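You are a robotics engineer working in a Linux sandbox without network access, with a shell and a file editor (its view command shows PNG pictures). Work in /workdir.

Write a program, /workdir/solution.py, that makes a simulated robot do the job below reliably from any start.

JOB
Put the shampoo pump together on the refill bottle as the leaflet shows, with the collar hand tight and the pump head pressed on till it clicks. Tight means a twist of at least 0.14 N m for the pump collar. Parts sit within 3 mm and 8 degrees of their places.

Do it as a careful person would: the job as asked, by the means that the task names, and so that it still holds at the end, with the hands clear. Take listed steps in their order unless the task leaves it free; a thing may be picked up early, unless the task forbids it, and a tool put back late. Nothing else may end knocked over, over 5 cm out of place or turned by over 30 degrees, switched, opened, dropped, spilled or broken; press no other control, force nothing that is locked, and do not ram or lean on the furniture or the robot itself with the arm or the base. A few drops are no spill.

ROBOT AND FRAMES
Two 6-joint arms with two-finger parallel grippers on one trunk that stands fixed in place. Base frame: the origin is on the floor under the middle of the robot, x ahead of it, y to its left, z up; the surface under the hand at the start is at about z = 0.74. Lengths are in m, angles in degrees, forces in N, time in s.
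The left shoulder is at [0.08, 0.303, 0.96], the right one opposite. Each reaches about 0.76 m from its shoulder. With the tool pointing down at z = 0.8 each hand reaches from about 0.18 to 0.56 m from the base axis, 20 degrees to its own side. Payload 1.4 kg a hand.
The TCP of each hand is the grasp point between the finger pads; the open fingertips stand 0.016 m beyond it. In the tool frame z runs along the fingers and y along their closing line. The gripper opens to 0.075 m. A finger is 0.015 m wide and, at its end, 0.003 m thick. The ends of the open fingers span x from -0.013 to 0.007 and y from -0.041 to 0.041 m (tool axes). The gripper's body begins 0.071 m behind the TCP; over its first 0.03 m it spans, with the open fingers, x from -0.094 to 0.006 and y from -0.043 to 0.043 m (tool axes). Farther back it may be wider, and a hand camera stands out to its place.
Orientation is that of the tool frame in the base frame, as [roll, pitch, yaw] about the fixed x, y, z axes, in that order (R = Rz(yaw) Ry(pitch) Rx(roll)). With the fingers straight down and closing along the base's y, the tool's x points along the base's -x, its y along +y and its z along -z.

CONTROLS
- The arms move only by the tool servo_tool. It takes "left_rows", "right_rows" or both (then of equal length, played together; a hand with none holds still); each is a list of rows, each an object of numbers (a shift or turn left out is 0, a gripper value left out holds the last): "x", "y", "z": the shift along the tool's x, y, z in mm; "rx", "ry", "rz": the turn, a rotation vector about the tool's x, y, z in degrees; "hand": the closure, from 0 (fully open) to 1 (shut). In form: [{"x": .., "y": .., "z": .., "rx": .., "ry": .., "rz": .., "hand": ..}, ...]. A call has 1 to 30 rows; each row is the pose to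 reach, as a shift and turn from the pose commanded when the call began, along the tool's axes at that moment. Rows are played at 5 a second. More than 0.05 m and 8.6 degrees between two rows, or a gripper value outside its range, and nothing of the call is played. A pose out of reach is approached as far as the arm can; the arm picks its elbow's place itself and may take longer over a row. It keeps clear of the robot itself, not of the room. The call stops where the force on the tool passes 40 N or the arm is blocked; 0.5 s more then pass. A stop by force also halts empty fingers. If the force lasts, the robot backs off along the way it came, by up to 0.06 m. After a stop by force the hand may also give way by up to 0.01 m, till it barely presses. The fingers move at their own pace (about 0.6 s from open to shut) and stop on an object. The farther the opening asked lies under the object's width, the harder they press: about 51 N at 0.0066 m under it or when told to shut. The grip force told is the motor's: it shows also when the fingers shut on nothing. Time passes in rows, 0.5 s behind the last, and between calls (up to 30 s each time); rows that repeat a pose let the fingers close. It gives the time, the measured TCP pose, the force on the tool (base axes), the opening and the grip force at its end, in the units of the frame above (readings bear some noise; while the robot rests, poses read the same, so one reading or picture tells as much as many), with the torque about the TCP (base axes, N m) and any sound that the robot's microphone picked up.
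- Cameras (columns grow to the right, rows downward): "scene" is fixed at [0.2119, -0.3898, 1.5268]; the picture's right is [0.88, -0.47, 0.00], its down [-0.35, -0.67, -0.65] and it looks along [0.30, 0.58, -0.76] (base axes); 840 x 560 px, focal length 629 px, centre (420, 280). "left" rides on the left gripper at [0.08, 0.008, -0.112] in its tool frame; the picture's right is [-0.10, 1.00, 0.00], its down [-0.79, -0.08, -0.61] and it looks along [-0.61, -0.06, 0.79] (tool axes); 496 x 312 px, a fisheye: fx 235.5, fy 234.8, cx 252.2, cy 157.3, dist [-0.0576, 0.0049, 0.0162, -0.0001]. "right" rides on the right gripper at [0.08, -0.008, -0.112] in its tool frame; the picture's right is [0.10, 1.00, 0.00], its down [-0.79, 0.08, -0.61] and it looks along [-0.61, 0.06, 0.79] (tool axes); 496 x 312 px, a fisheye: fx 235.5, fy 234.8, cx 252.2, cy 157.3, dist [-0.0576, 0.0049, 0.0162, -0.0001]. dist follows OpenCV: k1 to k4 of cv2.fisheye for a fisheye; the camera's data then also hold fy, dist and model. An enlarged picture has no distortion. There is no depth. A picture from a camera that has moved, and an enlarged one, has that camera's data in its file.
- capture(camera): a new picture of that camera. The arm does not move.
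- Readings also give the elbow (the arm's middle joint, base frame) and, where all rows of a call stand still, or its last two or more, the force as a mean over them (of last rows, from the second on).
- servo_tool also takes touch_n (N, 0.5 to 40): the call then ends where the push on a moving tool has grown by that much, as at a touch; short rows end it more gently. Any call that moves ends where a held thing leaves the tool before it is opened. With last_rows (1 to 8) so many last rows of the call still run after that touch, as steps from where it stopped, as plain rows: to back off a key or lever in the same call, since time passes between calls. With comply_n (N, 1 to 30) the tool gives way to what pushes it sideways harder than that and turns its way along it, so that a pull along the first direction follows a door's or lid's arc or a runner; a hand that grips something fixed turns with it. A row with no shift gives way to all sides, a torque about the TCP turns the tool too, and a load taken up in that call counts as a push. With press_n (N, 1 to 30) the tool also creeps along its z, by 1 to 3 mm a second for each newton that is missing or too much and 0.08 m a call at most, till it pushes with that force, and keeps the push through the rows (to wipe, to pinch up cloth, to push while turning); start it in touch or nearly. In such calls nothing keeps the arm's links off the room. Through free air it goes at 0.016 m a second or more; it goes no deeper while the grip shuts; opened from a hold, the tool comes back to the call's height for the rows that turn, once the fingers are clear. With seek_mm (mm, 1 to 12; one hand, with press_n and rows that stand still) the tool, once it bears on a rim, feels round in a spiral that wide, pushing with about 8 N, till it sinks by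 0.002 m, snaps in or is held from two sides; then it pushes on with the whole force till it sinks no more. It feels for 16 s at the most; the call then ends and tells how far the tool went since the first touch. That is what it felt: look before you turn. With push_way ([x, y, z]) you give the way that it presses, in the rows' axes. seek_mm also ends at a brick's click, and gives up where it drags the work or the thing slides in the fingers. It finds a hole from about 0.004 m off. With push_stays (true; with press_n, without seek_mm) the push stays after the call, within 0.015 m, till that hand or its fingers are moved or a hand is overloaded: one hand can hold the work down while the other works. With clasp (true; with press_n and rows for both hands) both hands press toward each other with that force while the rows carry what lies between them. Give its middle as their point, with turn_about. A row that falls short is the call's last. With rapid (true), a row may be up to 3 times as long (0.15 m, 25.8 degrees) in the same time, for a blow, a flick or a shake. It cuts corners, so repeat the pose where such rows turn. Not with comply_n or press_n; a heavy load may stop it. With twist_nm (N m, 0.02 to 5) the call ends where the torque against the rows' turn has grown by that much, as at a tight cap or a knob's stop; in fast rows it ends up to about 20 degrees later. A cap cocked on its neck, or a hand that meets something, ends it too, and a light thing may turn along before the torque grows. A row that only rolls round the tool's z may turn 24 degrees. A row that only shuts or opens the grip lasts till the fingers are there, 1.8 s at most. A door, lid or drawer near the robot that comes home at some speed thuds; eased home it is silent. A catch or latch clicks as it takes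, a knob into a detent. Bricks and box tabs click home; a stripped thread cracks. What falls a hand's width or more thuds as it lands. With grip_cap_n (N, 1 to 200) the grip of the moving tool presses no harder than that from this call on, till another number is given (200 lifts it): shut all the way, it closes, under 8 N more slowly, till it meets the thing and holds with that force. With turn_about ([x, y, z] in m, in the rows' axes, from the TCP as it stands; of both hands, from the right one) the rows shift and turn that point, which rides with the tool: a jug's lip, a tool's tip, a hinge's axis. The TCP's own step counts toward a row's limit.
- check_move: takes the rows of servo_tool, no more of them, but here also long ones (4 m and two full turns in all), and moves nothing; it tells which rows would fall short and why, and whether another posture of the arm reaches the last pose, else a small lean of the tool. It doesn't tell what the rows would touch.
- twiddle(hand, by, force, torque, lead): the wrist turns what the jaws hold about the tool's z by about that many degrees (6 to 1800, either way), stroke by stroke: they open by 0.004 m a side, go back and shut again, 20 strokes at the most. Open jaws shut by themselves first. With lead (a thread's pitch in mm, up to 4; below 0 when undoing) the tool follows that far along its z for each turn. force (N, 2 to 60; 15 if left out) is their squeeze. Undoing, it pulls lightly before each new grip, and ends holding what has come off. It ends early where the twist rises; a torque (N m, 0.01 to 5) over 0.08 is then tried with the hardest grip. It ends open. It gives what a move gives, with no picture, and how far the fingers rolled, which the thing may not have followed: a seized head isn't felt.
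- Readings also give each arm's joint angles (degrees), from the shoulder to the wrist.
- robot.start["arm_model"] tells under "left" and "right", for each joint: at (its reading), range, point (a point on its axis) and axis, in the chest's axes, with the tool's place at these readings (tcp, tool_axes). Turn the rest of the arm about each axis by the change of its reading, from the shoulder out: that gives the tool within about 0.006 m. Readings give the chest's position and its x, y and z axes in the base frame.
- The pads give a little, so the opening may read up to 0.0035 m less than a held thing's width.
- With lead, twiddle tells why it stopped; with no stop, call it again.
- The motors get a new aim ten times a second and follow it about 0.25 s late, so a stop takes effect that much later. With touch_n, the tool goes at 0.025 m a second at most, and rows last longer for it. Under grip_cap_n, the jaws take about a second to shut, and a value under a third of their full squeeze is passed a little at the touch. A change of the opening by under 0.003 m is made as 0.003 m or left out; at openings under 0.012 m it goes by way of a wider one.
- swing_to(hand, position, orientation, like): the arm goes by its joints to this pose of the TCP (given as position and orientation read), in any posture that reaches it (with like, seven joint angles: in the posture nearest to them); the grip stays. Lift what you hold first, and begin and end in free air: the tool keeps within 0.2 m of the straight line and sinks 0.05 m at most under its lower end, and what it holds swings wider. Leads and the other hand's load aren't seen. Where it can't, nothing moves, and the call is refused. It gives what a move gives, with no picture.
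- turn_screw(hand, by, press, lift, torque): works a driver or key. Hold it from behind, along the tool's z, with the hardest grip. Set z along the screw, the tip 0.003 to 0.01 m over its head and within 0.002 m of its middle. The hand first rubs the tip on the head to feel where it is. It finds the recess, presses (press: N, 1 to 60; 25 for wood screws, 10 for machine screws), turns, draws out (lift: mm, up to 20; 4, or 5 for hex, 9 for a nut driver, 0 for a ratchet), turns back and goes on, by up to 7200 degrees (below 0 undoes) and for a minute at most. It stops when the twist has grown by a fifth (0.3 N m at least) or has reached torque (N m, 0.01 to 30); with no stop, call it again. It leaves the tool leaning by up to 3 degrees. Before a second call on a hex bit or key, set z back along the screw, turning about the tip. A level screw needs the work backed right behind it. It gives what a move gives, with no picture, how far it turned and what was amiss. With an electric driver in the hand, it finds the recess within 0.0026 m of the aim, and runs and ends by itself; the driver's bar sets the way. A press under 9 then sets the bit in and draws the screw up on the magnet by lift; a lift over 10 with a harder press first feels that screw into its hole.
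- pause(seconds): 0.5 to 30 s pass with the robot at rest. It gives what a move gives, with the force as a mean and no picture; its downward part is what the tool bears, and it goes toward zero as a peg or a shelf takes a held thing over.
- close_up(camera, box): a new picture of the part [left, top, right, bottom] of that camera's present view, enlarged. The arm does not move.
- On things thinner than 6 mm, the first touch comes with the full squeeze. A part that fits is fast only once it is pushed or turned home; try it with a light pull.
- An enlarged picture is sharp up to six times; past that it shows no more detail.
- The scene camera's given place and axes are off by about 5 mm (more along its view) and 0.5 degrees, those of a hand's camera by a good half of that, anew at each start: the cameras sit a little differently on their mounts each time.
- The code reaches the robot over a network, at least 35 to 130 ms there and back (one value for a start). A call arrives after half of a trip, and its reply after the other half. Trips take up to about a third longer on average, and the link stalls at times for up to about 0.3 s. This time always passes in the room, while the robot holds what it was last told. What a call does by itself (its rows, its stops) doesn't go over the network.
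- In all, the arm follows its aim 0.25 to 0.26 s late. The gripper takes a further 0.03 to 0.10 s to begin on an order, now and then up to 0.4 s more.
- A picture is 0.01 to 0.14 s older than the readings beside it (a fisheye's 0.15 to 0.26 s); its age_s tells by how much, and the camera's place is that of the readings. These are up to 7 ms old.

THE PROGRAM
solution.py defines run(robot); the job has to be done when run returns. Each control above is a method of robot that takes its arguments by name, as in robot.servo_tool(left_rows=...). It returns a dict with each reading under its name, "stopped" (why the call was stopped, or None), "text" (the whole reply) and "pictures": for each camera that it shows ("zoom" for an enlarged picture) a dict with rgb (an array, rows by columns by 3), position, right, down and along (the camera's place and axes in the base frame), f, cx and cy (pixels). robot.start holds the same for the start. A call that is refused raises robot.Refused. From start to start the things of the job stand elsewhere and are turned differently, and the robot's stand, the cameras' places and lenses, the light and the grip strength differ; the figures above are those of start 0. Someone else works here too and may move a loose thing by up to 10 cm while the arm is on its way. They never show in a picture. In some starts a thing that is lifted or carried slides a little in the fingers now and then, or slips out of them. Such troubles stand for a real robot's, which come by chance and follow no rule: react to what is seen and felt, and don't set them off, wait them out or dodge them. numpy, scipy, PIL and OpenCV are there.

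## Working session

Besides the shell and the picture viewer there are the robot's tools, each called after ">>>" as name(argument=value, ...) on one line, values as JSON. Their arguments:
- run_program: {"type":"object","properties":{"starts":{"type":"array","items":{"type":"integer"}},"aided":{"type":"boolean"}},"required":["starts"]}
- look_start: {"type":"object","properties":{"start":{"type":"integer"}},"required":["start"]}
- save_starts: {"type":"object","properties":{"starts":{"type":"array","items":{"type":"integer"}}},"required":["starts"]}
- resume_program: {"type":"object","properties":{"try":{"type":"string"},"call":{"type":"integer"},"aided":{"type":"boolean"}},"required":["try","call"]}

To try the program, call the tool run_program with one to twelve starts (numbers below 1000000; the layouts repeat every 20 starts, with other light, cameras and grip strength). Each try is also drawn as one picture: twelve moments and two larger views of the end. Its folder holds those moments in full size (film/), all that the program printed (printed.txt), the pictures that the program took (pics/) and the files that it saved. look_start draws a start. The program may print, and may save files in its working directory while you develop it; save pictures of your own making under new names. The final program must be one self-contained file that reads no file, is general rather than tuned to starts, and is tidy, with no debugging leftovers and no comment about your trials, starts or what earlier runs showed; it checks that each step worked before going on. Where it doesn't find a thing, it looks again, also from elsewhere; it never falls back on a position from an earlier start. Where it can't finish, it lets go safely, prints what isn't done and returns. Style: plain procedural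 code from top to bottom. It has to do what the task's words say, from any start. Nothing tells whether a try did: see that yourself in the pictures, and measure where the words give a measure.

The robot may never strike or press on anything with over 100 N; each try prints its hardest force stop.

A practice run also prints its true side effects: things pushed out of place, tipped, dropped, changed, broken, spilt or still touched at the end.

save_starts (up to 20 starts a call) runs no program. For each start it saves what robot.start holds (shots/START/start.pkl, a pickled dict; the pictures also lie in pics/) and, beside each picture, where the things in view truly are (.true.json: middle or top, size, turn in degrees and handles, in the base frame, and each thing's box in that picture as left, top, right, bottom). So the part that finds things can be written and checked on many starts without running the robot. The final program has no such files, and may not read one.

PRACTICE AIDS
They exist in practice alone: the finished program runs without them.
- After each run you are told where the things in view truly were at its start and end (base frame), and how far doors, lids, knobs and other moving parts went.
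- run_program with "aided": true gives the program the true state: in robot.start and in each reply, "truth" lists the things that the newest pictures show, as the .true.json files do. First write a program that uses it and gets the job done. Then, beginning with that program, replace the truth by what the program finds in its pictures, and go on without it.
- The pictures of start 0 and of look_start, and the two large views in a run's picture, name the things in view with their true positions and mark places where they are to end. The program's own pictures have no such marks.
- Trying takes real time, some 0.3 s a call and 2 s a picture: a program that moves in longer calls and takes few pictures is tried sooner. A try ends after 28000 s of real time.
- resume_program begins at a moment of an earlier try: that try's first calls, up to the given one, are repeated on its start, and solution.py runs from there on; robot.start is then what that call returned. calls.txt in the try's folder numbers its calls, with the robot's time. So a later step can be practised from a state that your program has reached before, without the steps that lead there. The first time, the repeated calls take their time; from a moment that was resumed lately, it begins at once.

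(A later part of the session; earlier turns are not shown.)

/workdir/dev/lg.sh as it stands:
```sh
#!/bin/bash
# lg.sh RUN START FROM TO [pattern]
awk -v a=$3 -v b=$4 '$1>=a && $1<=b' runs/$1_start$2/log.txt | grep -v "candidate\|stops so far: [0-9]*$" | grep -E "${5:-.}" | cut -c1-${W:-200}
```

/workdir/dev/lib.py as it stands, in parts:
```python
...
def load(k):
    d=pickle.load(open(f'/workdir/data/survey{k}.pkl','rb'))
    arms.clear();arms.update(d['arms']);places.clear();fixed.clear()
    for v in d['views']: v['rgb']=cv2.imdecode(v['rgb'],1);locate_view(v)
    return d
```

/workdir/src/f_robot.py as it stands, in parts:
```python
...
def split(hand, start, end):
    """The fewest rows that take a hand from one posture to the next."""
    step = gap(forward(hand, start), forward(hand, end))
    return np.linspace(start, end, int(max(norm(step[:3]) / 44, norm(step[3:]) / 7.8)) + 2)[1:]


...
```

```bash
cd /workdir; grep "found spring\|survey errors" runs/015_start28/log.txt | cut -c1-500 | head -2; W=190 dev/lg.sh 015 28 187 400 | grep -v "TRUTH bottle\|compare"; grep "candidate spring" runs/015_start28/log.txt | cut -c1-170 | head -24; ls runs/015_start28/ov | grep "spring.jpg" | tr '\n' ' '; python3 - <<'E'
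import json,glob
for k in range(20):
    T={}
    for f in glob.glob(f'/workdir/shots/{k}/pics/*.true.json'):
        t=json.load(open(f)); t=t['things'] if isinstance(t,dict) else t
        for x in t: T[x['name']]=x
    print(k,{n.split()[-1]:T[n]['tilt'] for n in T if 'board' not in n and n!='valve ball' and 'tilt' in T[n]})
E
```

```text
82 56s found spring <[462.7 276.9 738.1] z[ 0.12 -0.07  0.99] y81> 0.39
82 56s survey errors {valve board: [ 1.96 -0.94 -0.  ], plunger board: [ 1.28  2.85 -0.  ], bottle: [-0.55 -1.45 -0.74], collar: [-0.84  0.18  1.01], piston: [-0.91  0.38  0.98], seal: [-0.82 -1.26  1.35], barrel: [-1.21 -0.55  1.14], head: [ 0.02  1.52 -0.16], spring: [ 3.2  -1.75 -4.41], ball: [-2.14  1.02 -0.05]} unsure {'spring', 'ball'}
187 319s    TRUTH ball [388.   1. 828.] tilt 2 yaw -50.00 z [81. 94.] age 0 err [-1.59 -3.45 58.12] tilt 0.16 
187 319s CHECKPOINT put_on_the_ball
194 339s found spring <[457.6 271.8 739.8] z[0.43 0.08 0.9 ] y-2> 0.35
200 354s found spring <[447.  282.6 756.5] z[ 0.91 -0.42  0.03] y-114> 0.43
206 367s found spring <[473.8 270.3 755.4] z[-0.89  0.45  0.06] y-92> 0.38
214 390s found spring <[457.2 289.2 744.7] z[-0.22 -0.39  0.9 ] y70> 0.29
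222 411s found spring <[457.8 278.  737.7] z[ 0.43 -0.05  0.9 ] y-10> 0.34
228 425s found spring <[474.5 270.1 754.8] z[-0.88  0.47  0.07] y62> 0.36
234 438s found spring <[237.6 191.8 736.6] z[ 0.09 -0.09  0.99] y-124> 0.09
240 451s found spring <[438.4  85.5 745.4] z[-0.22  0.98  0.  ] y-168> 0.03
246 466s found spring None 0
252 483s found spring <[281.5  34.3 763. ] z[-0.5  -0.84 -0.19] y145> 0.14
258 498s found spring <[288.6 566.4 737.1] z[-0.01  0.02  1.  ] y-5> 0.06
265 515s found spring <[ 438.6 -222.1  745.6] z[ 0.26 -0.96  0.  ] y14> 0.02
271 529s found spring <[ 276.8 -174.6  745.5] z[0.89 0.45 0.03] y108> 0.13
277 543s found spring <[ 572.6 -429.1  737.1] z[ 0.01 -0.08  1.  ] y-78> 0.02
283 556s found spring None 0
283 556s PROBLEM the spring is nowhere to be seen
293 575s found bottle <[382.7   4.  741.6] z[0. 0. 1.] y104> 0.78
300 590s found spring <[474.5 272.4 755.9] z[-0.9   0.43  0.04] y-112> 0.40
306 603s found spring <[467.5 278.5 737. ] z[ 0.01 -0.03  1.  ] y89> 0.40
312 617s found spring <[446.7 277.3 755. ] z[ 0.97 -0.16  0.17] y86> 0.32
320 640s found spring <[448.  288.6 753.4] z[ 0.57 -0.78  0.26] y-121> 0.33
327 655s found spring <[474.9 280.  752.1] z[-0.96  0.09  0.25] y-96> 0.39
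334 672s found spring <[463.7 274.2 742.2] z[-0.41  0.    0.91] y-178> 0.34
340 685s found spring <[463.6 273.5 737.2] z[ 0.12 -0.    0.99] y5> 0.46
340 685s    TRUTH spring [468. 276. 757.] tilt 90 yaw -115.00 z [ 5. 28.] age 0 err [ 4.09 -4.13 -4.97] tilt 6.61 
341 691s grasp spring 15.45 [left, <[-4.4  0.  32.1] z[ 0.34  0.   -0.94] y180>, 17.80, 33.80]
344 698s refit spring 0.30 [-0.09  0.71 -0.02 -0.29  0.08  0.03]
346 700s refit spring 0.28 [-0.19  1.3  -0.04 -0.34  0.07  0.04]
346 700s PROBLEM the spring is not where it was
356 718s found bottle <[381.9   1.1 741.3] z[0.   0.01 1.  ] y101> 0.79
362 732s found spring <[476.5 271.3 756.4] z[-0.91  0.42  0.01] y65> 0.38
368 746s found spring <[467.8 273.1 735.7] z[-0.05  0.06  1.  ] y79> 0.38
374 760s found spring <[448.6 282.4 758.2] z[ 0.92 -0.4  -0.  ] y66> 0.40
381 781s found spring <[444.2 275.7 762.1] z[ 0.86  0.27 -0.43] y60> 0.42
388 796s found spring <[468.6 269.6 761.6] z[-0.57  0.75 -0.34] y42> 0.37
395 813s found spring <[464.5 272.1 735.9] z[ 0.06 -0.03  1.  ] y-161> 0.32
82 56s   candidate spring <[468.8 279.7 737.6] z[-0.05 -0.04  1.  ] y82> 0.29 <[462.7 276.9 738.1] z[ 0.12 -0.07  0.99] y81> 0.39
82 56s   candidate spring <[448.6 277.7 758.1] z[ 1.    0.05 -0.05] y89> 0.32 <[446.2 279.7 756.1] z[ 0.98 -0.12  0.17] y95> 0.33
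82 56s   candidate spring <[453.4 288.9 761.8] z[ 0.59 -0.79 -0.17] y-157> 0.31 <[450.3 288.1 757.3] z[ 0.74 -0.67  0.02] y-131> 0.35
194 339s   candidate spring <[458.9 276.1 740.4] z[ 0.38 -0.06  0.92] y-2> 0.25 <[457.6 271.8 739.8] z[0.43 0.08 0.9 ] y-2> 0.35
194 339s   candidate spring <[466.1 273.9 748.8] z[-0.34  0.23  0.91] y24> 0.23 <[468.2 273.9 748.3] z[-0.32  0.21  0.92] y24> 0.25
194 339s   candidate spring <[474.7 273.6 759.2] z[-0.99  0.12 -0.05] y-96> 0.30 <[475.2 274.4 760.7] z[-0.95  0.14 -0.29] y-93> 0.30
200 354s   candidate spring <[332.4 215.3 737.1] z[0.01 0.   1.  ] y178> 0.18 <[332.  216.6 736.9] z[ 0.03 -0.03  1.  ] y178> 0.02
200 354s   candidate spring <[451.6 274.9 737.3] z[ 0.01 -0.04  1.  ] y-84> 0.18 <[454.9 274.5 733.8] z[-0.07  0.16  0.98] y-85> 0.25
200 354s   candidate spring <[447.5 273.7 757.2] z[0.96 0.21 0.17] y111> 0.20 <[447.3 277.7 751.6] z[ 0.93 -0.04  0.36] y108> 0.26
200 354s   candidate spring <[448.7 284.1 757.8] z[ 0.73 -0.68  0.02] y-132> 0.20 <[447.  282.6 756.5] z[ 0.91 -0.42  0.03] y-114> 0.43
206 367s   candidate spring <[467.1 271.7 739.5] z[-0.23  0.09  0.97] y-167> 0.23 <[466.9 266.8 739.1] z[-0.1   0.4   0.91] y-170> 0.28
206 367s   candidate spring <[454.5 281.4 742.4] z[ 0.35 -0.21  0.91] y6> 0.22 <[451.9 279.5 745.3] z[ 0.5  -0.23  0.84] y8> 0.24
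206 367s   candidate spring <[472.7 270.5 757.8] z[-0.88  0.46  0.12] y-75> 0.27 <[473.8 270.3 755.4] z[-0.89  0.45  0.06] y-92> 0.38
214 390s   candidate spring <[456.4 289.  745.3] z[-0.17 -0.37  0.91] y70> 0.25 <[457.2 289.2 744.7] z[-0.22 -0.39  0.9 ] y70> 0.29
214 390s   candidate spring <[450.6 293.  757.6] z[ 0.26 -0.95  0.17] y-121> 0.26 <[447.6 286.5 755.4] z[ 0.51 -0.81  0.29] y-99> 0.28
214 390s   candidate spring <[446.  274.5 758.6] z[ 0.62  0.76 -0.17] y62> 0.26 <[448.7 274.9 763.5] z[ 0.63  0.68 -0.38] y57> 0.16
222 411s   candidate spring <[461.7 275.2 738.6] z[0.18 0.05 0.98] y-9> 0.26 <[457.8 278.  737.7] z[ 0.43 -0.05  0.9 ] y-10> 0.34
222 411s   candidate spring <[450.6 288.9 757.2] z[ 0.65 -0.75 -0.04] y-140> 0.27 <[449.6 287.  761.2] z[ 0.72 -0.67 -0.17] y-136> 0.25
228 425s   candidate spring <[468.5 271.6 739.1] z[-0.17  0.17  0.97] y-165> 0.24 <[465.6 267.1 736.8] z[0.   0.41 0.91] y-169> 0.34
228 425s   candidate spring <[472.8 268.3 757.9] z[-0.73  0.69  0.03] y47> 0.28 <[474.5 270.1 754.8] z[-0.88  0.47  0.07] y62> 0.36
234 438s   candidate spring <[238.9 188.8 737. ] z[0. 0. 1.] y-124> 0.19 <[237.6 191.8 736.6] z[ 0.09 -0.09  0.99] y-124> 0.09
234 438s   candidate spring <[246.1 171.6 745.8] z[-0.32  0.95  0.01] y-164> 0.21 <[247.4 172.6 744.9] z[-0.38  0.92  0.05] y-175> 0.08
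234 438s   candidate spring <[258.2 173.4 745.8] z[-0.94  0.35  0.01] y-113> 0.20 <[257.  173.8 746.1] z[-0.93  0.36  0.01] y-114> 0.02
240 451s   candidate spring <[433.4  98.9 737. ] z[0. 0. 1.] y-86> 0.20 <[432.  102.1 736.1] z[-0.03 -0.08  1.  ] y-86> 0.03
0194_find_spring.jpg 0200_find_spring.jpg 0206_find_spring.jpg 0214_find_spring.jpg 0222_find_spring.jpg 0228_find_spring.jpg 0234_find_spring.jpg 0240_find_spring.jpg 0246_find_spring.jpg 0252_find_spring.jpg 0258_find_spring.jpg 0265_find_spring.jpg 0271_find_spring.jpg 0277_find_spring.jpg 0283_find_spring.jpg 0300_find_spring.jpg 0306_find_spring.jpg 0312_find_spring.jpg 0320_find_spring.jpg 0327_find_spring.jpg 0334_find_spring.jpg 0340_find_spring.jpg 0344_fit_spring.jpg 0346_fit_spring.jpg 0362_find_spring.jpg 0368_find_spring.jpg 0374_find_spring.jpg 0381_find_spring.jpg 0388_find_spring.jpg 0395_find_spring.jpg 0401_find_spring.jpg 0405_fit_spring.jpg 0407_fit_spring.jpg 0414_fit_bottle_spring.jpg 0421_fit_bottle_spring.jpg 0427_fit_bottle_spring.jpg 0430_fit_bottle_spring.jpg 0433_fit_bottle_spring.jpg 0438_fit_bottle_spring.jpg 0 {'bottle': 0, 'seal': 0, 'barrel': 83, 'spring': 0, 'piston': 0, 'collar': 0, 'head': 21}
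1 {'bottle': 0, 'seal': 20, 'barrel': 93, 'spring': 0, 'piston': 95, 'collar': 0, 'head': 0}
2 {'bottle': 0, 'seal': 0, 'barrel': 83, 'spring': 0, 'piston': 0, 'collar': 18, 'head': 0}
3 {'bottle': 0, 'seal': 0, 'barrel': 87, 'spring': 90, 'piston': 0, 'collar': 0, 'head': 0}
4 {'bottle': 0, 'seal': 0, 'barrel': 83, 'spring': 0, 'piston': 0, 'collar': 14, 'head': 0}
5 {'bottle': 0, 'seal': 0, 'barrel': 83, 'spring': 0, 'piston': 0, 'collar': 0, 'head': 0}
6 {'bottle': 0, 'seal': 0, 'barrel': 83, 'spring': 0, 'piston': 0, 'collar': 15, 'head': 0}
7 {'bottle': 0, 'seal': 22, 'barrel': 90, 'spring': 90, 'piston': 0, 'collar': 0, 'head': 0}
8 {'bottle': 0, 'seal': 4, 'barrel': 83, 'spring': 90, 'piston': 0, 'collar': 16, 'head': 0}
9 {'bottle': 0, 'seal': 0, 'barrel': 83, 'piston': 0, 'collar': 17, 'head': 0}
10 {'bottle': 0, 'seal': 0, 'barrel': 88, 'spring': 0, 'piston': 0, 'collar': 18, 'head': 0}
11 {'bottle': 0, 'seal': 0, 'barrel': 83, 'spring': 0, 'piston': 95, 'collar': 0, 'head': 180}
12 {'bottle': 0, 'seal': 0, 'barrel': 87, 'spring': 0, 'piston': 0, 'collar': 12, 'head': 0}
13 {'bottle': 0, 'seal': 0, 'barrel': 83, 'spring': 0, 'piston': 0, 'collar': 16, 'head': 0}
14 {'bottle': 0, 'seal': 0, 'barrel': 83, 'spring': 0, 'piston': 0, 'collar': 0, 'head': 0}
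15 {'bottle': 0, 'seal': 0, 'barrel': 90, 'spring': 0, 'piston': 0, 'collar': 0, 'head': 22}
16 {'bottle': 0, 'seal': 0, 'barrel': 83, 'spring': 0, 'piston': 0, 'collar': 15, 'head': 0}
17 {'bottle': 0, 'seal': 0, 'barrel': 83, 'spring': 0, 'piston': 0, 'collar': 2, 'head': 0}
18 {'bottle': 0, 'seal': 19, 'barrel': 83, 'spring': 0, 'piston': 0, 'collar': 0, 'head': 0}
19 {'bottle': 0, 'seal': 0, 'barrel': 93, 'spring': 0, 'piston': 0, 'collar': 15, 'head': 0}
```

```bash
cd /workdir; wc -l src/*.py; cat dev/hook.py; cat build.py
```

```text
   174 src/a_base.py
   132 src/c_shape.py
    66 src/d_models.py
   183 src/e_fit.py
   203 src/f_robot.py
   121 src/h_calib.py
   253 src/i_find.py
   350 src/j_plan.py
    57 src/k_survey.py
   217 src/l_look.py
   249 src/m_hands.py
   172 src/n_job.py
  2177 total
import pickle,time,os,traceback,sys,copy,re
np.set_printoptions(precision=2,suppress=True,linewidth=200,legacy='1.25')
DEV={'calls':0,'time':0,'truth':{},'first':{},'t0':time.time(),'gauge':np.eye(4),'n':0,'dyn':[]}
NAMES={'bottle':'refill bottle','seal':'neck seal','barrel':'pump barrel','ball':'valve ball','spring':'pump spring','piston':'piston','collar':'pump collar','head':'pump head','valve board':'valve board','plunger board':'plunger board'}
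START=int(re.search(r'start(\d+)',os.getcwd()).group(1)) if 'start' in os.getcwd() else 0
def fmt(a):
    if isinstance(a,float): return '%.2f'%a
    if isinstance(a,dict): return '{'+', '.join(f'{k}: {fmt(v)}' for k,v in a.items())+'}'
    if isinstance(a,(list,tuple)): return '['+', '.join(map(fmt,a))+']'
    if isinstance(a,np.ndarray) and a.shape==(4,4): return '<%s z%s y%.0f>'%(a[:3,3].round(1),a[:3,2].round(2),heading(a[:3,0]))
    return str(a)
class Abort(Exception): pass
LIMIT={'problems':4,'time':1250}
def log(*a):
    _log(*a)
    if a and isinstance(a[0],str) and a[0]=='PROBLEM':
        DEV['problems']=DEV.get('problems',0)+1
        if DEV['problems']>=LIMIT['problems']: raise Abort('too many problems')
def _log(*a):
    with open('log.txt','a') as f: f.write('%d %.0fs '%(DEV['calls'],DEV['time'])+' '.join(map(fmt,a))+'\n')
def keep_truth(r):
    t=r.get('truth')
    if t:
        for x in (t['things'] if isinstance(t,dict) and 'things' in t else t):
            if isinstance(x,dict): DEV['truth'][x['name']]=dict(x,call=DEV['calls']);DEV['first'].setdefault(x['name'],x)
def report(*names):
    for n in names:
        t=DEV['truth'].get(NAMES[n])
        if t:
            c=np.array(t['centre'])*1e3
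            log('   TRUTH',n,c,'tilt',t['tilt'],'yaw',t['yaw'],'z',np.array(t['foot_top_z'])*1e3-740,'age',DEV['calls']-t['call'],*(('err',at(inv(DEV['gauge']),middle_of(n))-c,'tilt',angle_between(places[n][:3,2],UP)) if n in places else ()),{k:v for k,v in t.items() if k not in ('name','centre','size','yaw','tilt','foot_top_z','box','call')} or '')
class Spy:
    def __init__(s,robot): s.robot=robot;s.start=robot.start;s.Refused=robot.Refused;keep_truth(robot.start)
    def __getattr__(s,name):
        def call(**k):
            DEV['calls']+=1
            if DEV['time']>LIMIT['time']: raise Abort('too long')
            try: r=getattr(s.robot,name)(**k)
            except s.Refused as e:
                log('REFUSED',name,str(e)[:300]);raise
            DEV['time']=r.get('time',DEV['time']);keep_truth(r)
            if 'left_position' in r:
                DEV['reply']={k:v for k,v in r.items() if k not in('pictures','truth')}
                DEV['dyn'].append((DEV['calls'],name,{h:a.get('command') for h,a in arms.items()},DEV['reply']))
                other=[l for l in r['text'].split('\n') if l and not re.match(r'(left|right|time|chest)',l)]
                if other and name!='swing_to': log('   SAID',name,' | '.join(other)[:500])
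            return r
        return call
def dump(name,obj):
    with open(name,'wb') as f: pickle.dump(obj,f)
def checkpoint(tag):
    dump('state_%s.pkl'%tag,dict(arms=arms,places=places,fixed=fixed,built=built,unsure=unsure,dev={k:DEV[k] for k in ('calls','time','truth','first','gauge')},extra=DEV.get('extra')))
    log('CHECKPOINT',tag)
def restore(path):
    d=pickle.load(open(path,'rb'));arms.update(d['arms']);places.update(d['places']);fixed.update(d['fixed']);built[:]=d['built'];unsure.update(d['unsure']);DEV.update(d['dev']);DEV['extra']=d['extra']
def cached(robot):
    P,A,Gg,L=pickle.load(open(f'/workdir/data/found{START}.pkl','rb'))
    wake(robot)
    for h in SIDE: arms[h].update({k:A[h][k] for k in ('base','offset','mount','table')})
    places.update(P);fixed['leaflet']=(solid('white',blocks=L[0]['pieces'],spacing=50),*L[1:]);DEV['gauge']=Gg
    fixed['wall']=(WALL,shift(y=np.mean([places[b][1,3] for b in BOARDS])),1.0)
    fixed['deck']=(DECK,np.eye(4),1.0)
    follow(robot,{h:sweep(h,arms[h]['q'],REST) for h in SIDE})
def pack(v): return {**{k:x for k,x in v.items() if k!='hands'},'rgb':cv2.imencode('.jpg',v['rgb'],[1,97])[1]}
def bodyname(b): return next((n for n in LOOKS if LOOKS[n]['edges'] is b['edges'] or BODIES[n] is b),'post' if b is POST else None)
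_fit,_find=fit,find
def overlay(v,cam,things,others):
    v=dict(v,T=cam);im=v['rgb'].copy()
    for body,T in things:
        p,t,a,free=visible_edges(v,body,T,[*v['hands'],*others,*[(b,U,0) for b,U in things if U is not T]])
        for u,f in zip(project(v,p),free): cv2.circle(im,tuple(u.round().astype(int).tolist()),1,(0,255,0) if f else (255,255,0),-1)
    return im
def keep(kind,views,names,things,cams,others,**more):
    DEV['n']+=1;os.makedirs('ov',exist_ok=True);tag='ov/%04d_%s_%s'%(DEV['calls'],kind,'_'.join(map(str,names)))
    if len(views)>5 or not views: return
    cv2.imwrite(tag+'.jpg',np.hstack([overlay(v,cams.get(v['stand'],v['T']),things,others) for v in views])[...,::-1],[1,88])
    dump(tag+'.pkl',dict(views=[pack(v) for v in views],arms=arms,places=places,built=built,truth=DEV['truth'],gauge=DEV['gauge'],others=[(bodyname(b),T,m) for b,T,m in others],**more))
_fit_hard=fit_hard
def fit_hard(views,guesses,others,*a,**k):
    r=_fit_hard(views,guesses,others,*a,**k)
    if 1:
        keep('fit',views,list(guesses),[(b,r[0][n]@P) for n,g in guesses.items() for b,P in [(g[0],np.eye(4)),*g[0]['riders']]],r[2],others,guesses={n:(bodyname(g[0]),*g[1:]) for n,g in guesses.items()},result=r,sought=a[0])
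    return r
def find(views,name,*a,**k):
    DEV['finding']=True
    try: T,sup=_find(views,name,*a,**k)
    finally: DEV['finding']=False
    keep('find',views,[name],[(LOOKS[name],T)] if T is not None else [],{},around(name),args=a,result=T)
    log('found',name,T,sup)
    return T,sup
def hooked(f):
    def g(robot):
        try: f(Spy(robot))
        except Exception:
            log(traceback.format_exc());print(traceback.format_exc()[-200:])
        log('real',time.time()-DEV['t0'],'cpu',time.process_time());dump('dyn.pkl',DEV['dyn'])
    return g

def gauge():
    names=[n for n in places if NAMES[n] in DEV['truth']]
    A=np.array([np.array(DEV['truth'][NAMES[n]]['centre'])*1e3 for n in names]);B=np.array([middle_of(n) for n in names])
    ok=norm(A-B)<25;a=A[ok]-A[ok].mean(0);b=B[ok]-B[ok].mean(0);yaw=np.degrees(np.arctan2((a[:,0]*b[:,1]-a[:,1]*b[:,0]).sum(),(a[:,:2]*b[:,:2]).sum()))
    DEV['gauge']=shift(*B[ok].mean(0)[:2])@rz(yaw)@shift(*-A[ok].mean(0)[:2]);log('survey errors',dict(zip(names,at(inv(DEV['gauge']),B)-A)),'unsure',unsure)
_survey=survey
def survey(robot):
    _survey(robot)
    if DEV['truth']: gauge()
    checkpoint('survey')
"""build.py final | build.py [dev/experiment.py]  -> solution.py"""
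import glob,sys,re
src=''.join(open(f).read() for f in sorted(glob.glob('/workdir/src/*.py')))
if sys.argv[1:]==['final']:
    src=''.join(l for l in src.splitlines(True) if not l.rstrip().endswith('# DEBUG'))
else:
    src+='\n\n'+open('/workdir/dev/hook.py').read()
    if sys.argv[1:]: src+='\n\n'+open(sys.argv[1]).read()
    src+='\nrun=hooked(run)\n'
compile(src,'solution.py','exec')
open('/workdir/solution.py','w').write(src)
print(len(src.splitlines()),'lines')
```

```bash
cd /workdir; cat src/a_base.py src/f_robot.py
```

```text
"""Assemble the shampoo pump on its refill bottle. Lengths are in mm, angles in degrees."""
import collections
import functools
import itertools

import cv2
import numpy as np
from scipy.ndimage import map_coordinates
from scipy.sparse import coo_matrix
from scipy.sparse.csgraph import connected_components
from scipy.spatial import ConvexHull
from scipy.spatial.transform import Rotation

RAD = np.pi / 180
UP = np.array([0.0, 0.0, 1.0])
TABLE = 740.0


# ---------------------------------------------------------------- poses

def rot(vector):
    return Rotation.from_rotvec(np.asarray(vector, float) * RAD).as_matrix()


def rotvec(R):
    return Rotation.from_matrix(R[..., :3, :3]).as_rotvec() / RAD


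def pose(R=np.eye(3), p=(0, 0, 0)):
    T = np.eye(4)
    T[:3, :3], T[:3, 3] = R[:3, :3], p
    return T


def shift(x=0.0, y=0.0, z=0.0):
    return pose(p=(x, y, z))


def turn(axis, angle):
    i, j = (axis + 1) % 3, (axis + 2) % 3
    T = np.eye(4)
    T[i, i] = T[j, j] = np.cos(angle * RAD)
    T[j, i] = np.sin(angle * RAD)
    T[i, j] = -T[j, i]
    return T


def rx(angle):
    return turn(0, angle)


def ry(angle):
    return turn(1, angle)


def rz(angle):
    return turn(2, angle)


def inv(T):
    return pose(T[:3, :3].T, -T[:3, :3].T @ T[:3, 3])


def at(T, points):
    return np.asarray(points, float) @ T[:3, :3].T + T[:3, 3]


def norm(v):
    return np.sqrt(np.einsum("...i,...i", v, v))


def unit(v):
    v = np.asarray(v, float)
    return v / np.maximum(norm(v), 1e-9)[..., None]


def angle_between(a, b):
    return np.degrees(np.arccos(np.clip(unit(a) @ unit(b), -1, 1)))


def tipping(a, b):
    """The shortest rotation that takes direction a to direction b."""
    return rot(unit(np.cross(a, b) + [1e-9, 0, 0]) * angle_between(a, b))


def moved(T, frame, step):
    """T after a shift and a turn that are given in the axes of frame, about its origin."""
    return frame @ pose(rot(step[3:]), step[:3]) @ inv(frame) @ T


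def nudged(T, step):
    """T after a shift and a turn about its own origin, in base axes."""
    return moved(T, shift(*T[:3, 3]), step)


def gap(A, B):
    """The step that nudges A onto B."""
    return np.r_[B[:3, 3] - A[:3, 3], rotvec(B[:3, :3] @ A[:3, :3].T)]


def heading(v):
    return np.degrees(np.arctan2(v[1], v[0]))


def wrap(angle):
    return (angle + 180) % 360 - 180


# ---------------------------------------------------------------- arms

SIDE = {"left": 1, "right": -1}
OTHER = {"left": "right", "right": "left"}
LOW = np.array([-148.0, -88, 2, -88, 2, -118])
HIGH = np.array([173.0, 118, 175, 88, 178, 118])
SHOULDER, UPPER_ARM, FOREARM, ELBOW_BEND, WRIST = 20.0, 264.0, 252.3, 13.76, 74.0
HAND = np.array([44.0, 0, 166.3])
FLEX = np.array([0, 0.04, 0.15, 0.25, 0.55, 0])  # degrees of give per N m of weight


def chain(hand, q):
    """The tool pose at the joint angles q, with a point on each joint and its axis."""
    s = SIDE[hand]
    j1 = shift(60, 300 * s, 960) @ rz(-s * q[0])
    j2 = j1 @ shift(SHOULDER) @ ry(q[1])
    j3 = j2 @ shift(z=UPPER_ARM) @ ry(q[2] - ELBOW_BEND)
    j4 = j3 @ shift(z=FOREARM) @ ry(q[3] + ELBOW_BEND)
    j5 = j4 @ shift(z=WRIST) @ rx(-s * (q[4] - 90))
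    j6 = j5 @ rz(-s * q[5])
    points = np.array([j[:3, 3] for j in (j1, j2, j3, j4, j5, j6)])
    axes = np.array([-s * UP, j2[:3, 1], j2[:3, 1], j2[:3, 1], -s * j5[:3, 0], -s * j6[:3, 2]])
    return j6 @ shift(*HAND), points, axes


def forward(hand, q):
    return chain(hand, q)[0]


def inverse(hand, T):
    """Joint angles for the tool pose T, or None where it is out of reach."""
    s = SIDE[hand]
    w = at(T, -HAND) - [60, 300 * s, 960]
    swing = heading(w)
    z = rz(-swing)[:3, :3] @ T[:3, 2]
    pitch = np.degrees(np.arctan2(z[0], z[2])) % 360
    lean = np.degrees(np.arcsin(np.clip(z[1], -1, 1)))
    out = np.hypot(w[0], w[1]) - SHOULDER - WRIST * np.sin(pitch * RAD)
    up = w[2] - WRIST * np.cos(pitch * RAD)
    c = (out ** 2 + up ** 2 - UPPER_ARM ** 2 - FOREARM ** 2) / (2 * UPPER_ARM * FOREARM)
    if abs(c) > 1:
        return None
    elbow = np.arccos(c)
    q2 = np.degrees(np.arctan2(out, up) - np.arctan2(FOREARM * np.sin(elbow), UPPER_ARM + FOREARM * c))
    q3 = np.degrees(elbow) + ELBOW_BEND
    roll = heading((rz(swing) @ ry(pitch) @ rx(-lean))[:3, :3].T @ T[:3, 0])
    return np.array([-s * swing, q2, q3, pitch - q2 - q3, 90 + s * lean, -s * roll])


def sag(hand, q):
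    """How far the arm's own weight bends each joint past its motor."""
    T, points, axes = chain(hand, q)
    centres = np.vstack([(points[1:4] + points[2:5]) / 2, at(T, [[-44, 0, -140], [-40, 0, -90]])])
    weights = np.array([11.8, 9.8, 4.4, 3.9, 3.9]) * np.triu(np.ones((6, 5)), -1)
    lever = (weights @ centres - weights.sum(1)[:, None] * points) / 1000
    return FLEX * (lever[:, 0] * axes[:, 1] - lever[:, 1] * axes[:, 0])


def read_pose(reply, hand):
    R = Rotation.from_euler("xyz", reply[hand + "_orientation"], degrees=True).as_matrix()
    return pose(R, np.array(reply[hand + "_position"]) * 1000)


def read_joints(reply, hand):
    return np.delete(np.array(reply[hand + "_joint angles"], float), 2)



# ---------------------------------------------------------------- driving the arms

PLAY = np.array([0.27, 0.66, 0.5, 0.45, 0.42, 0.4])  # how far friction lets each joint trail its command
DROOP = np.array([0, 0, 0.17, 0, 0, 0])
SHAKE = np.outer([1.6, -1.35, 1.1, -0.85, 0.6, -0.35, 0], PLAY * [1, 1, -1, 1, 1, 1])
STIFFNESS = np.array([80, 80, 80, 10, 10, 10]) * RAD  # N m per degree
JAWS = shift(y=1.2)  # the middle between the fingers, seen from the tool frame

arms = {}           # for each hand: its calibration, its last readings, its command and what it holds
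places = {}         # the pose of each thing that is not in a hand
unsure = set()      # things that have to be looked for before they are taken
built = ["bottle"]  # the bottle and the parts that are on it
fixed = {}          # bodies that are only to be kept clear of
sounds = []         # what the microphone has picked up


def true_pose(hand, q):
    """Where the jaws really are when the motors read q."""
    arm = arms[hand]
    return arm["base"] @ forward(hand, q + arm["offset"] + sag(hand, q)) @ JAWS


def tool(hand):
    return true_pose(hand, arms[hand]["q"])


def joints_for(hand, T, spare=2.0):
    """The motor angles that bring the jaws to T, or None where a joint would have less than spare left."""
    q = inverse(hand, inv(arms[hand]["base"]) @ T @ inv(JAWS))
    if q is None:
        return None
    q = q - arms[hand]["offset"]
    if (q < LOW + spare).any() or (q > HIGH - spare).any() or q[2] < ELBOW_BEND + 8 + spare:
        return None
    return q - sag(hand, q)


def note(reply):
    for hand, arm in arms.items():
        q = inverse(hand, read_pose(reply, hand))
        arm["q"] = read_joints(reply, hand) if q is None else q
        arm["opening"] = reply[hand + "_grip_width"] * 1000
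    sounds.append(str(reply.get("heard", "")))
    return reply


def ease(robot, hand):
    """Set the hand's command to where the hand is, so that it is known again and presses on nothing."""
    arm = arms[hand]
    arm["command"] = q = arm["q"]
    T = forward(hand, q)
    angles = Rotation.from_matrix(T[:3, :3]).as_euler("xyz", degrees=True)
    try:
        note(robot.swing_to(hand=hand, position=(T[:3, 3] / 1000).tolist(), orientation=angles.tolist(),
                            like=np.insert(q, 2, 0).tolist()))
    except robot.Refused:
        pass


def split(hand, start, end):
    """The fewest rows that take a hand from one posture to the next."""
    step = gap(forward(hand, start), forward(hand, end))
    return np.linspace(start, end, int(max(norm(step[:3]) / 44, norm(step[3:]) / 7.8)) + 2)[1:]


def command(robot, paths, **options):
    """Send joint commands for one or both hands. Returns the last reply."""
    paths = {hand: np.vstack([split(hand, a, b) for a, b in itertools.pairwise([arms[hand]["command"], *path])])
             for hand, path in paths.items()}
    count = max(len(path) for path in paths.values())
    for first in range(0, count, 30):
        rows = {}
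        for hand, path in paths.items():
            start = inv(forward(hand, arms[hand]["command"]))
            part = [path[min(i, len(path) - 1)] for i in range(first, min(first + 30, count))]
            steps = [start @ forward(hand, q) for q in part]
            rows[hand + "_rows"] = [dict(zip(("x", "y", "z", "rx", "ry", "rz"), np.r_[T[:3, 3], rotvec(T)].tolist()))
                                    for T in steps]
            arms[hand]["command"] = part[-1]
        reply = note(robot.servo_tool(**rows, **options))
        if reply["stopped"]:
            for hand in paths:
                ease(robot, hand)
            break
    return reply


def follow(robot, paths, **options):
    """Take the joints through these angles, leading each by its play. Returns the last reply."""
    commands = {}
    for hand, path in paths.items():
        arm = arms[hand]
        last, lead, commands[hand] = arm["q"], arm["command"] + DROOP - arm["q"], []
        for q in [*path, path[-1]]:
            lead = np.clip(lead + 8 * (q - last), -PLAY, PLAY)
            commands[hand].append(q - DROOP + lead)
            last = q
    return command(robot, commands, **options)


def paced(count):
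    """Fractions of a way for count rows, starting and ending slowly."""
    t = np.arange(1, count + 1) / count
    return 0.45 * t + 0.55 * t * t * (3 - 2 * t)


def sweep(hand, start, end, speed=1.0):
    """Rows straight through joint space, none longer than a row may be."""
    poses = [forward(hand, start + (end - start) * t) for t in np.linspace(0, 1, 9)]
    steps = np.array([gap(a, b) for a, b in zip(poses, poses[1:])])
    count = 8 * max(norm(steps[:, :3]).max() / 30, norm(steps[:, 3:]).max() / 5.6) / speed
    return [start + (end - start) * t for t in paced(int(count) + 1)]


def glide(robot, hand, goal, pace=12.0, **options):
    """Move the jaws on a straight line, pace mm a row. Returns whether nothing stopped them."""
    start = tool(hand)
    step = gap(start, goal)
    count = int(max(norm(step[:3]) / pace, norm(step[3:]) / 3)) + 1
    path = [joints_for(hand, nudged(start, step * t), -1) for t in paced(count)]
    path = list(itertools.takewhile(lambda q: q is not None, path))
    return bool(path) and not follow(robot, {hand: path}, **options)["stopped"] and len(path) == count


def settle(robot, hand, goal, point):
    """Shake the joints free of their friction till a point that rides with the jaws is near its place."""
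    q, bias = joints_for(hand, goal, -1), 0
    for _ in range(4):
        if q is None or norm((at(tool(hand), point) - at(goal, point)) * [1, 1, 0.3]) < 0.7:
            return
        command(robot, {hand: list(q - DROOP + bias + SHAKE)})
        bias += 0.5 * (q - arms[hand]["q"])


def pressing(hand, T, force):
    """The joint angles to aim at for the fingertips at T to press straight down with a force."""
    q = joints_for(hand, T, -30)
    T, points, axes = chain(hand, q)
    return q - force * np.cross(axes, at(T, TIPS[:3, 3]) - points)[:, 2] / 1000 * (1 / STIFFNESS + FLEX)


def jaws(robot, hand, opening, force=0):
    """Open the jaws to a width, or shut them with a force."""
    options = {"grip_cap_n": force} if force else {}
    rows = [{"hand": float(np.clip(1 - opening / OPEN, 0, 1))}] * (4 if force else 1)
    arms[hand]["shut"] = bool(force)
    return note(robot.servo_tool(**{hand + "_rows": rows}, **options))


# ---------------------------------------------------------------- taking pictures

def camera_pose(picture):
    u, _, v = np.linalg.svd(np.c_[picture["right"], picture["down"], picture["along"]])
    return pose(u @ v, np.array(picture["position"]) * 1000)


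def bent(lens, angle):
    """How far from the middle of a fisheye picture, in focal lengths, a ray at this angle falls."""
    return angle * (1 + sum(k * angle ** (2 * i + 2) for i, k in enumerate(lens["dist"])))


def gripper(T, opening, margin=0.0):
    """The bodies of a gripper with their poses and margins."""
    fingers = [(FINGERS[side], T @ shift(y=side * opening / 2), margin / 3) for side in (-1, 1)]
    return fingers + [(PALM, T, margin)]


def locate_view(view):
    """Work out from a view's readings where its camera and the two grippers were."""
    hand, poses = view["hand"], {hand: true_pose(hand, q) for hand, (q, _) in view["readings"].items()}
    view["T"] = poses[hand] @ arms[hand]["mount"]
    other = OTHER[hand]
    view["hands"] = (gripper(poses[hand], view["readings"][hand][1], 1.5)
                     + gripper(poses[other], view["readings"][other][1], 5) + [(CAMERA, poses[other], 5)])
    return view


def close_up(robot, hand, point, radius):
    """An enlarged picture from a hand's camera of what lies within radius of a point, or None if out of view."""
    arm = arms[hand]
    lens, p = arm["lens"], at(inv(tool(hand) @ arm["mount"]), point)
    height, width = lens["size"]
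    middle = [lens["cx"], lens["cy"]] + lens["f"] * unit(p[:2]) * bent(lens, angle_between(p, UP) * RAD)
    if not (30 < middle[0] < width - 30 and 0 < middle[1] < height):
        return None
    half = np.clip(lens["f"] * np.arctan(radius / norm(p)), 41, 120)
    middle = np.clip(middle, half, [width - half, height - half])
    picture = robot.close_up(camera=hand, box=np.r_[middle - half, middle + half].round().astype(int).tolist())
    picture = picture["pictures"]["zoom"]
    return locate_view({"rgb": cv2.GaussianBlur(picture["rgb"], (0, 0), 0.8), "f": picture["f"], "cx": picture["cx"],
                        "cy": picture["cy"], "hand": hand, "table": table_tones(picture["rgb"], arm["table"]),
                        "stand": (hand, *arm["q"]), "doubt": np.array([1, 1, 1, 0.12, 0.12, 0.12]),
                        "readings": {h: (a["q"], a["opening"]) for h, a in arms.items()}})


def aimed(hand, eye, target, roll=0.0, lift=18.0):
    """The pose of the jaws at which the camera sees the target from eye, clear of the fingers."""
    along = unit(np.asarray(target, float) - eye)
    right = unit(np.cross(UP, along + [1e-3, 0, 0]))
    right = unit(right - along * (right @ along))
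    return pose(np.c_[right, np.cross(along, right), along], eye) @ rz(roll) @ rx(-lift) @ inv(arms[hand]["mount"])
```

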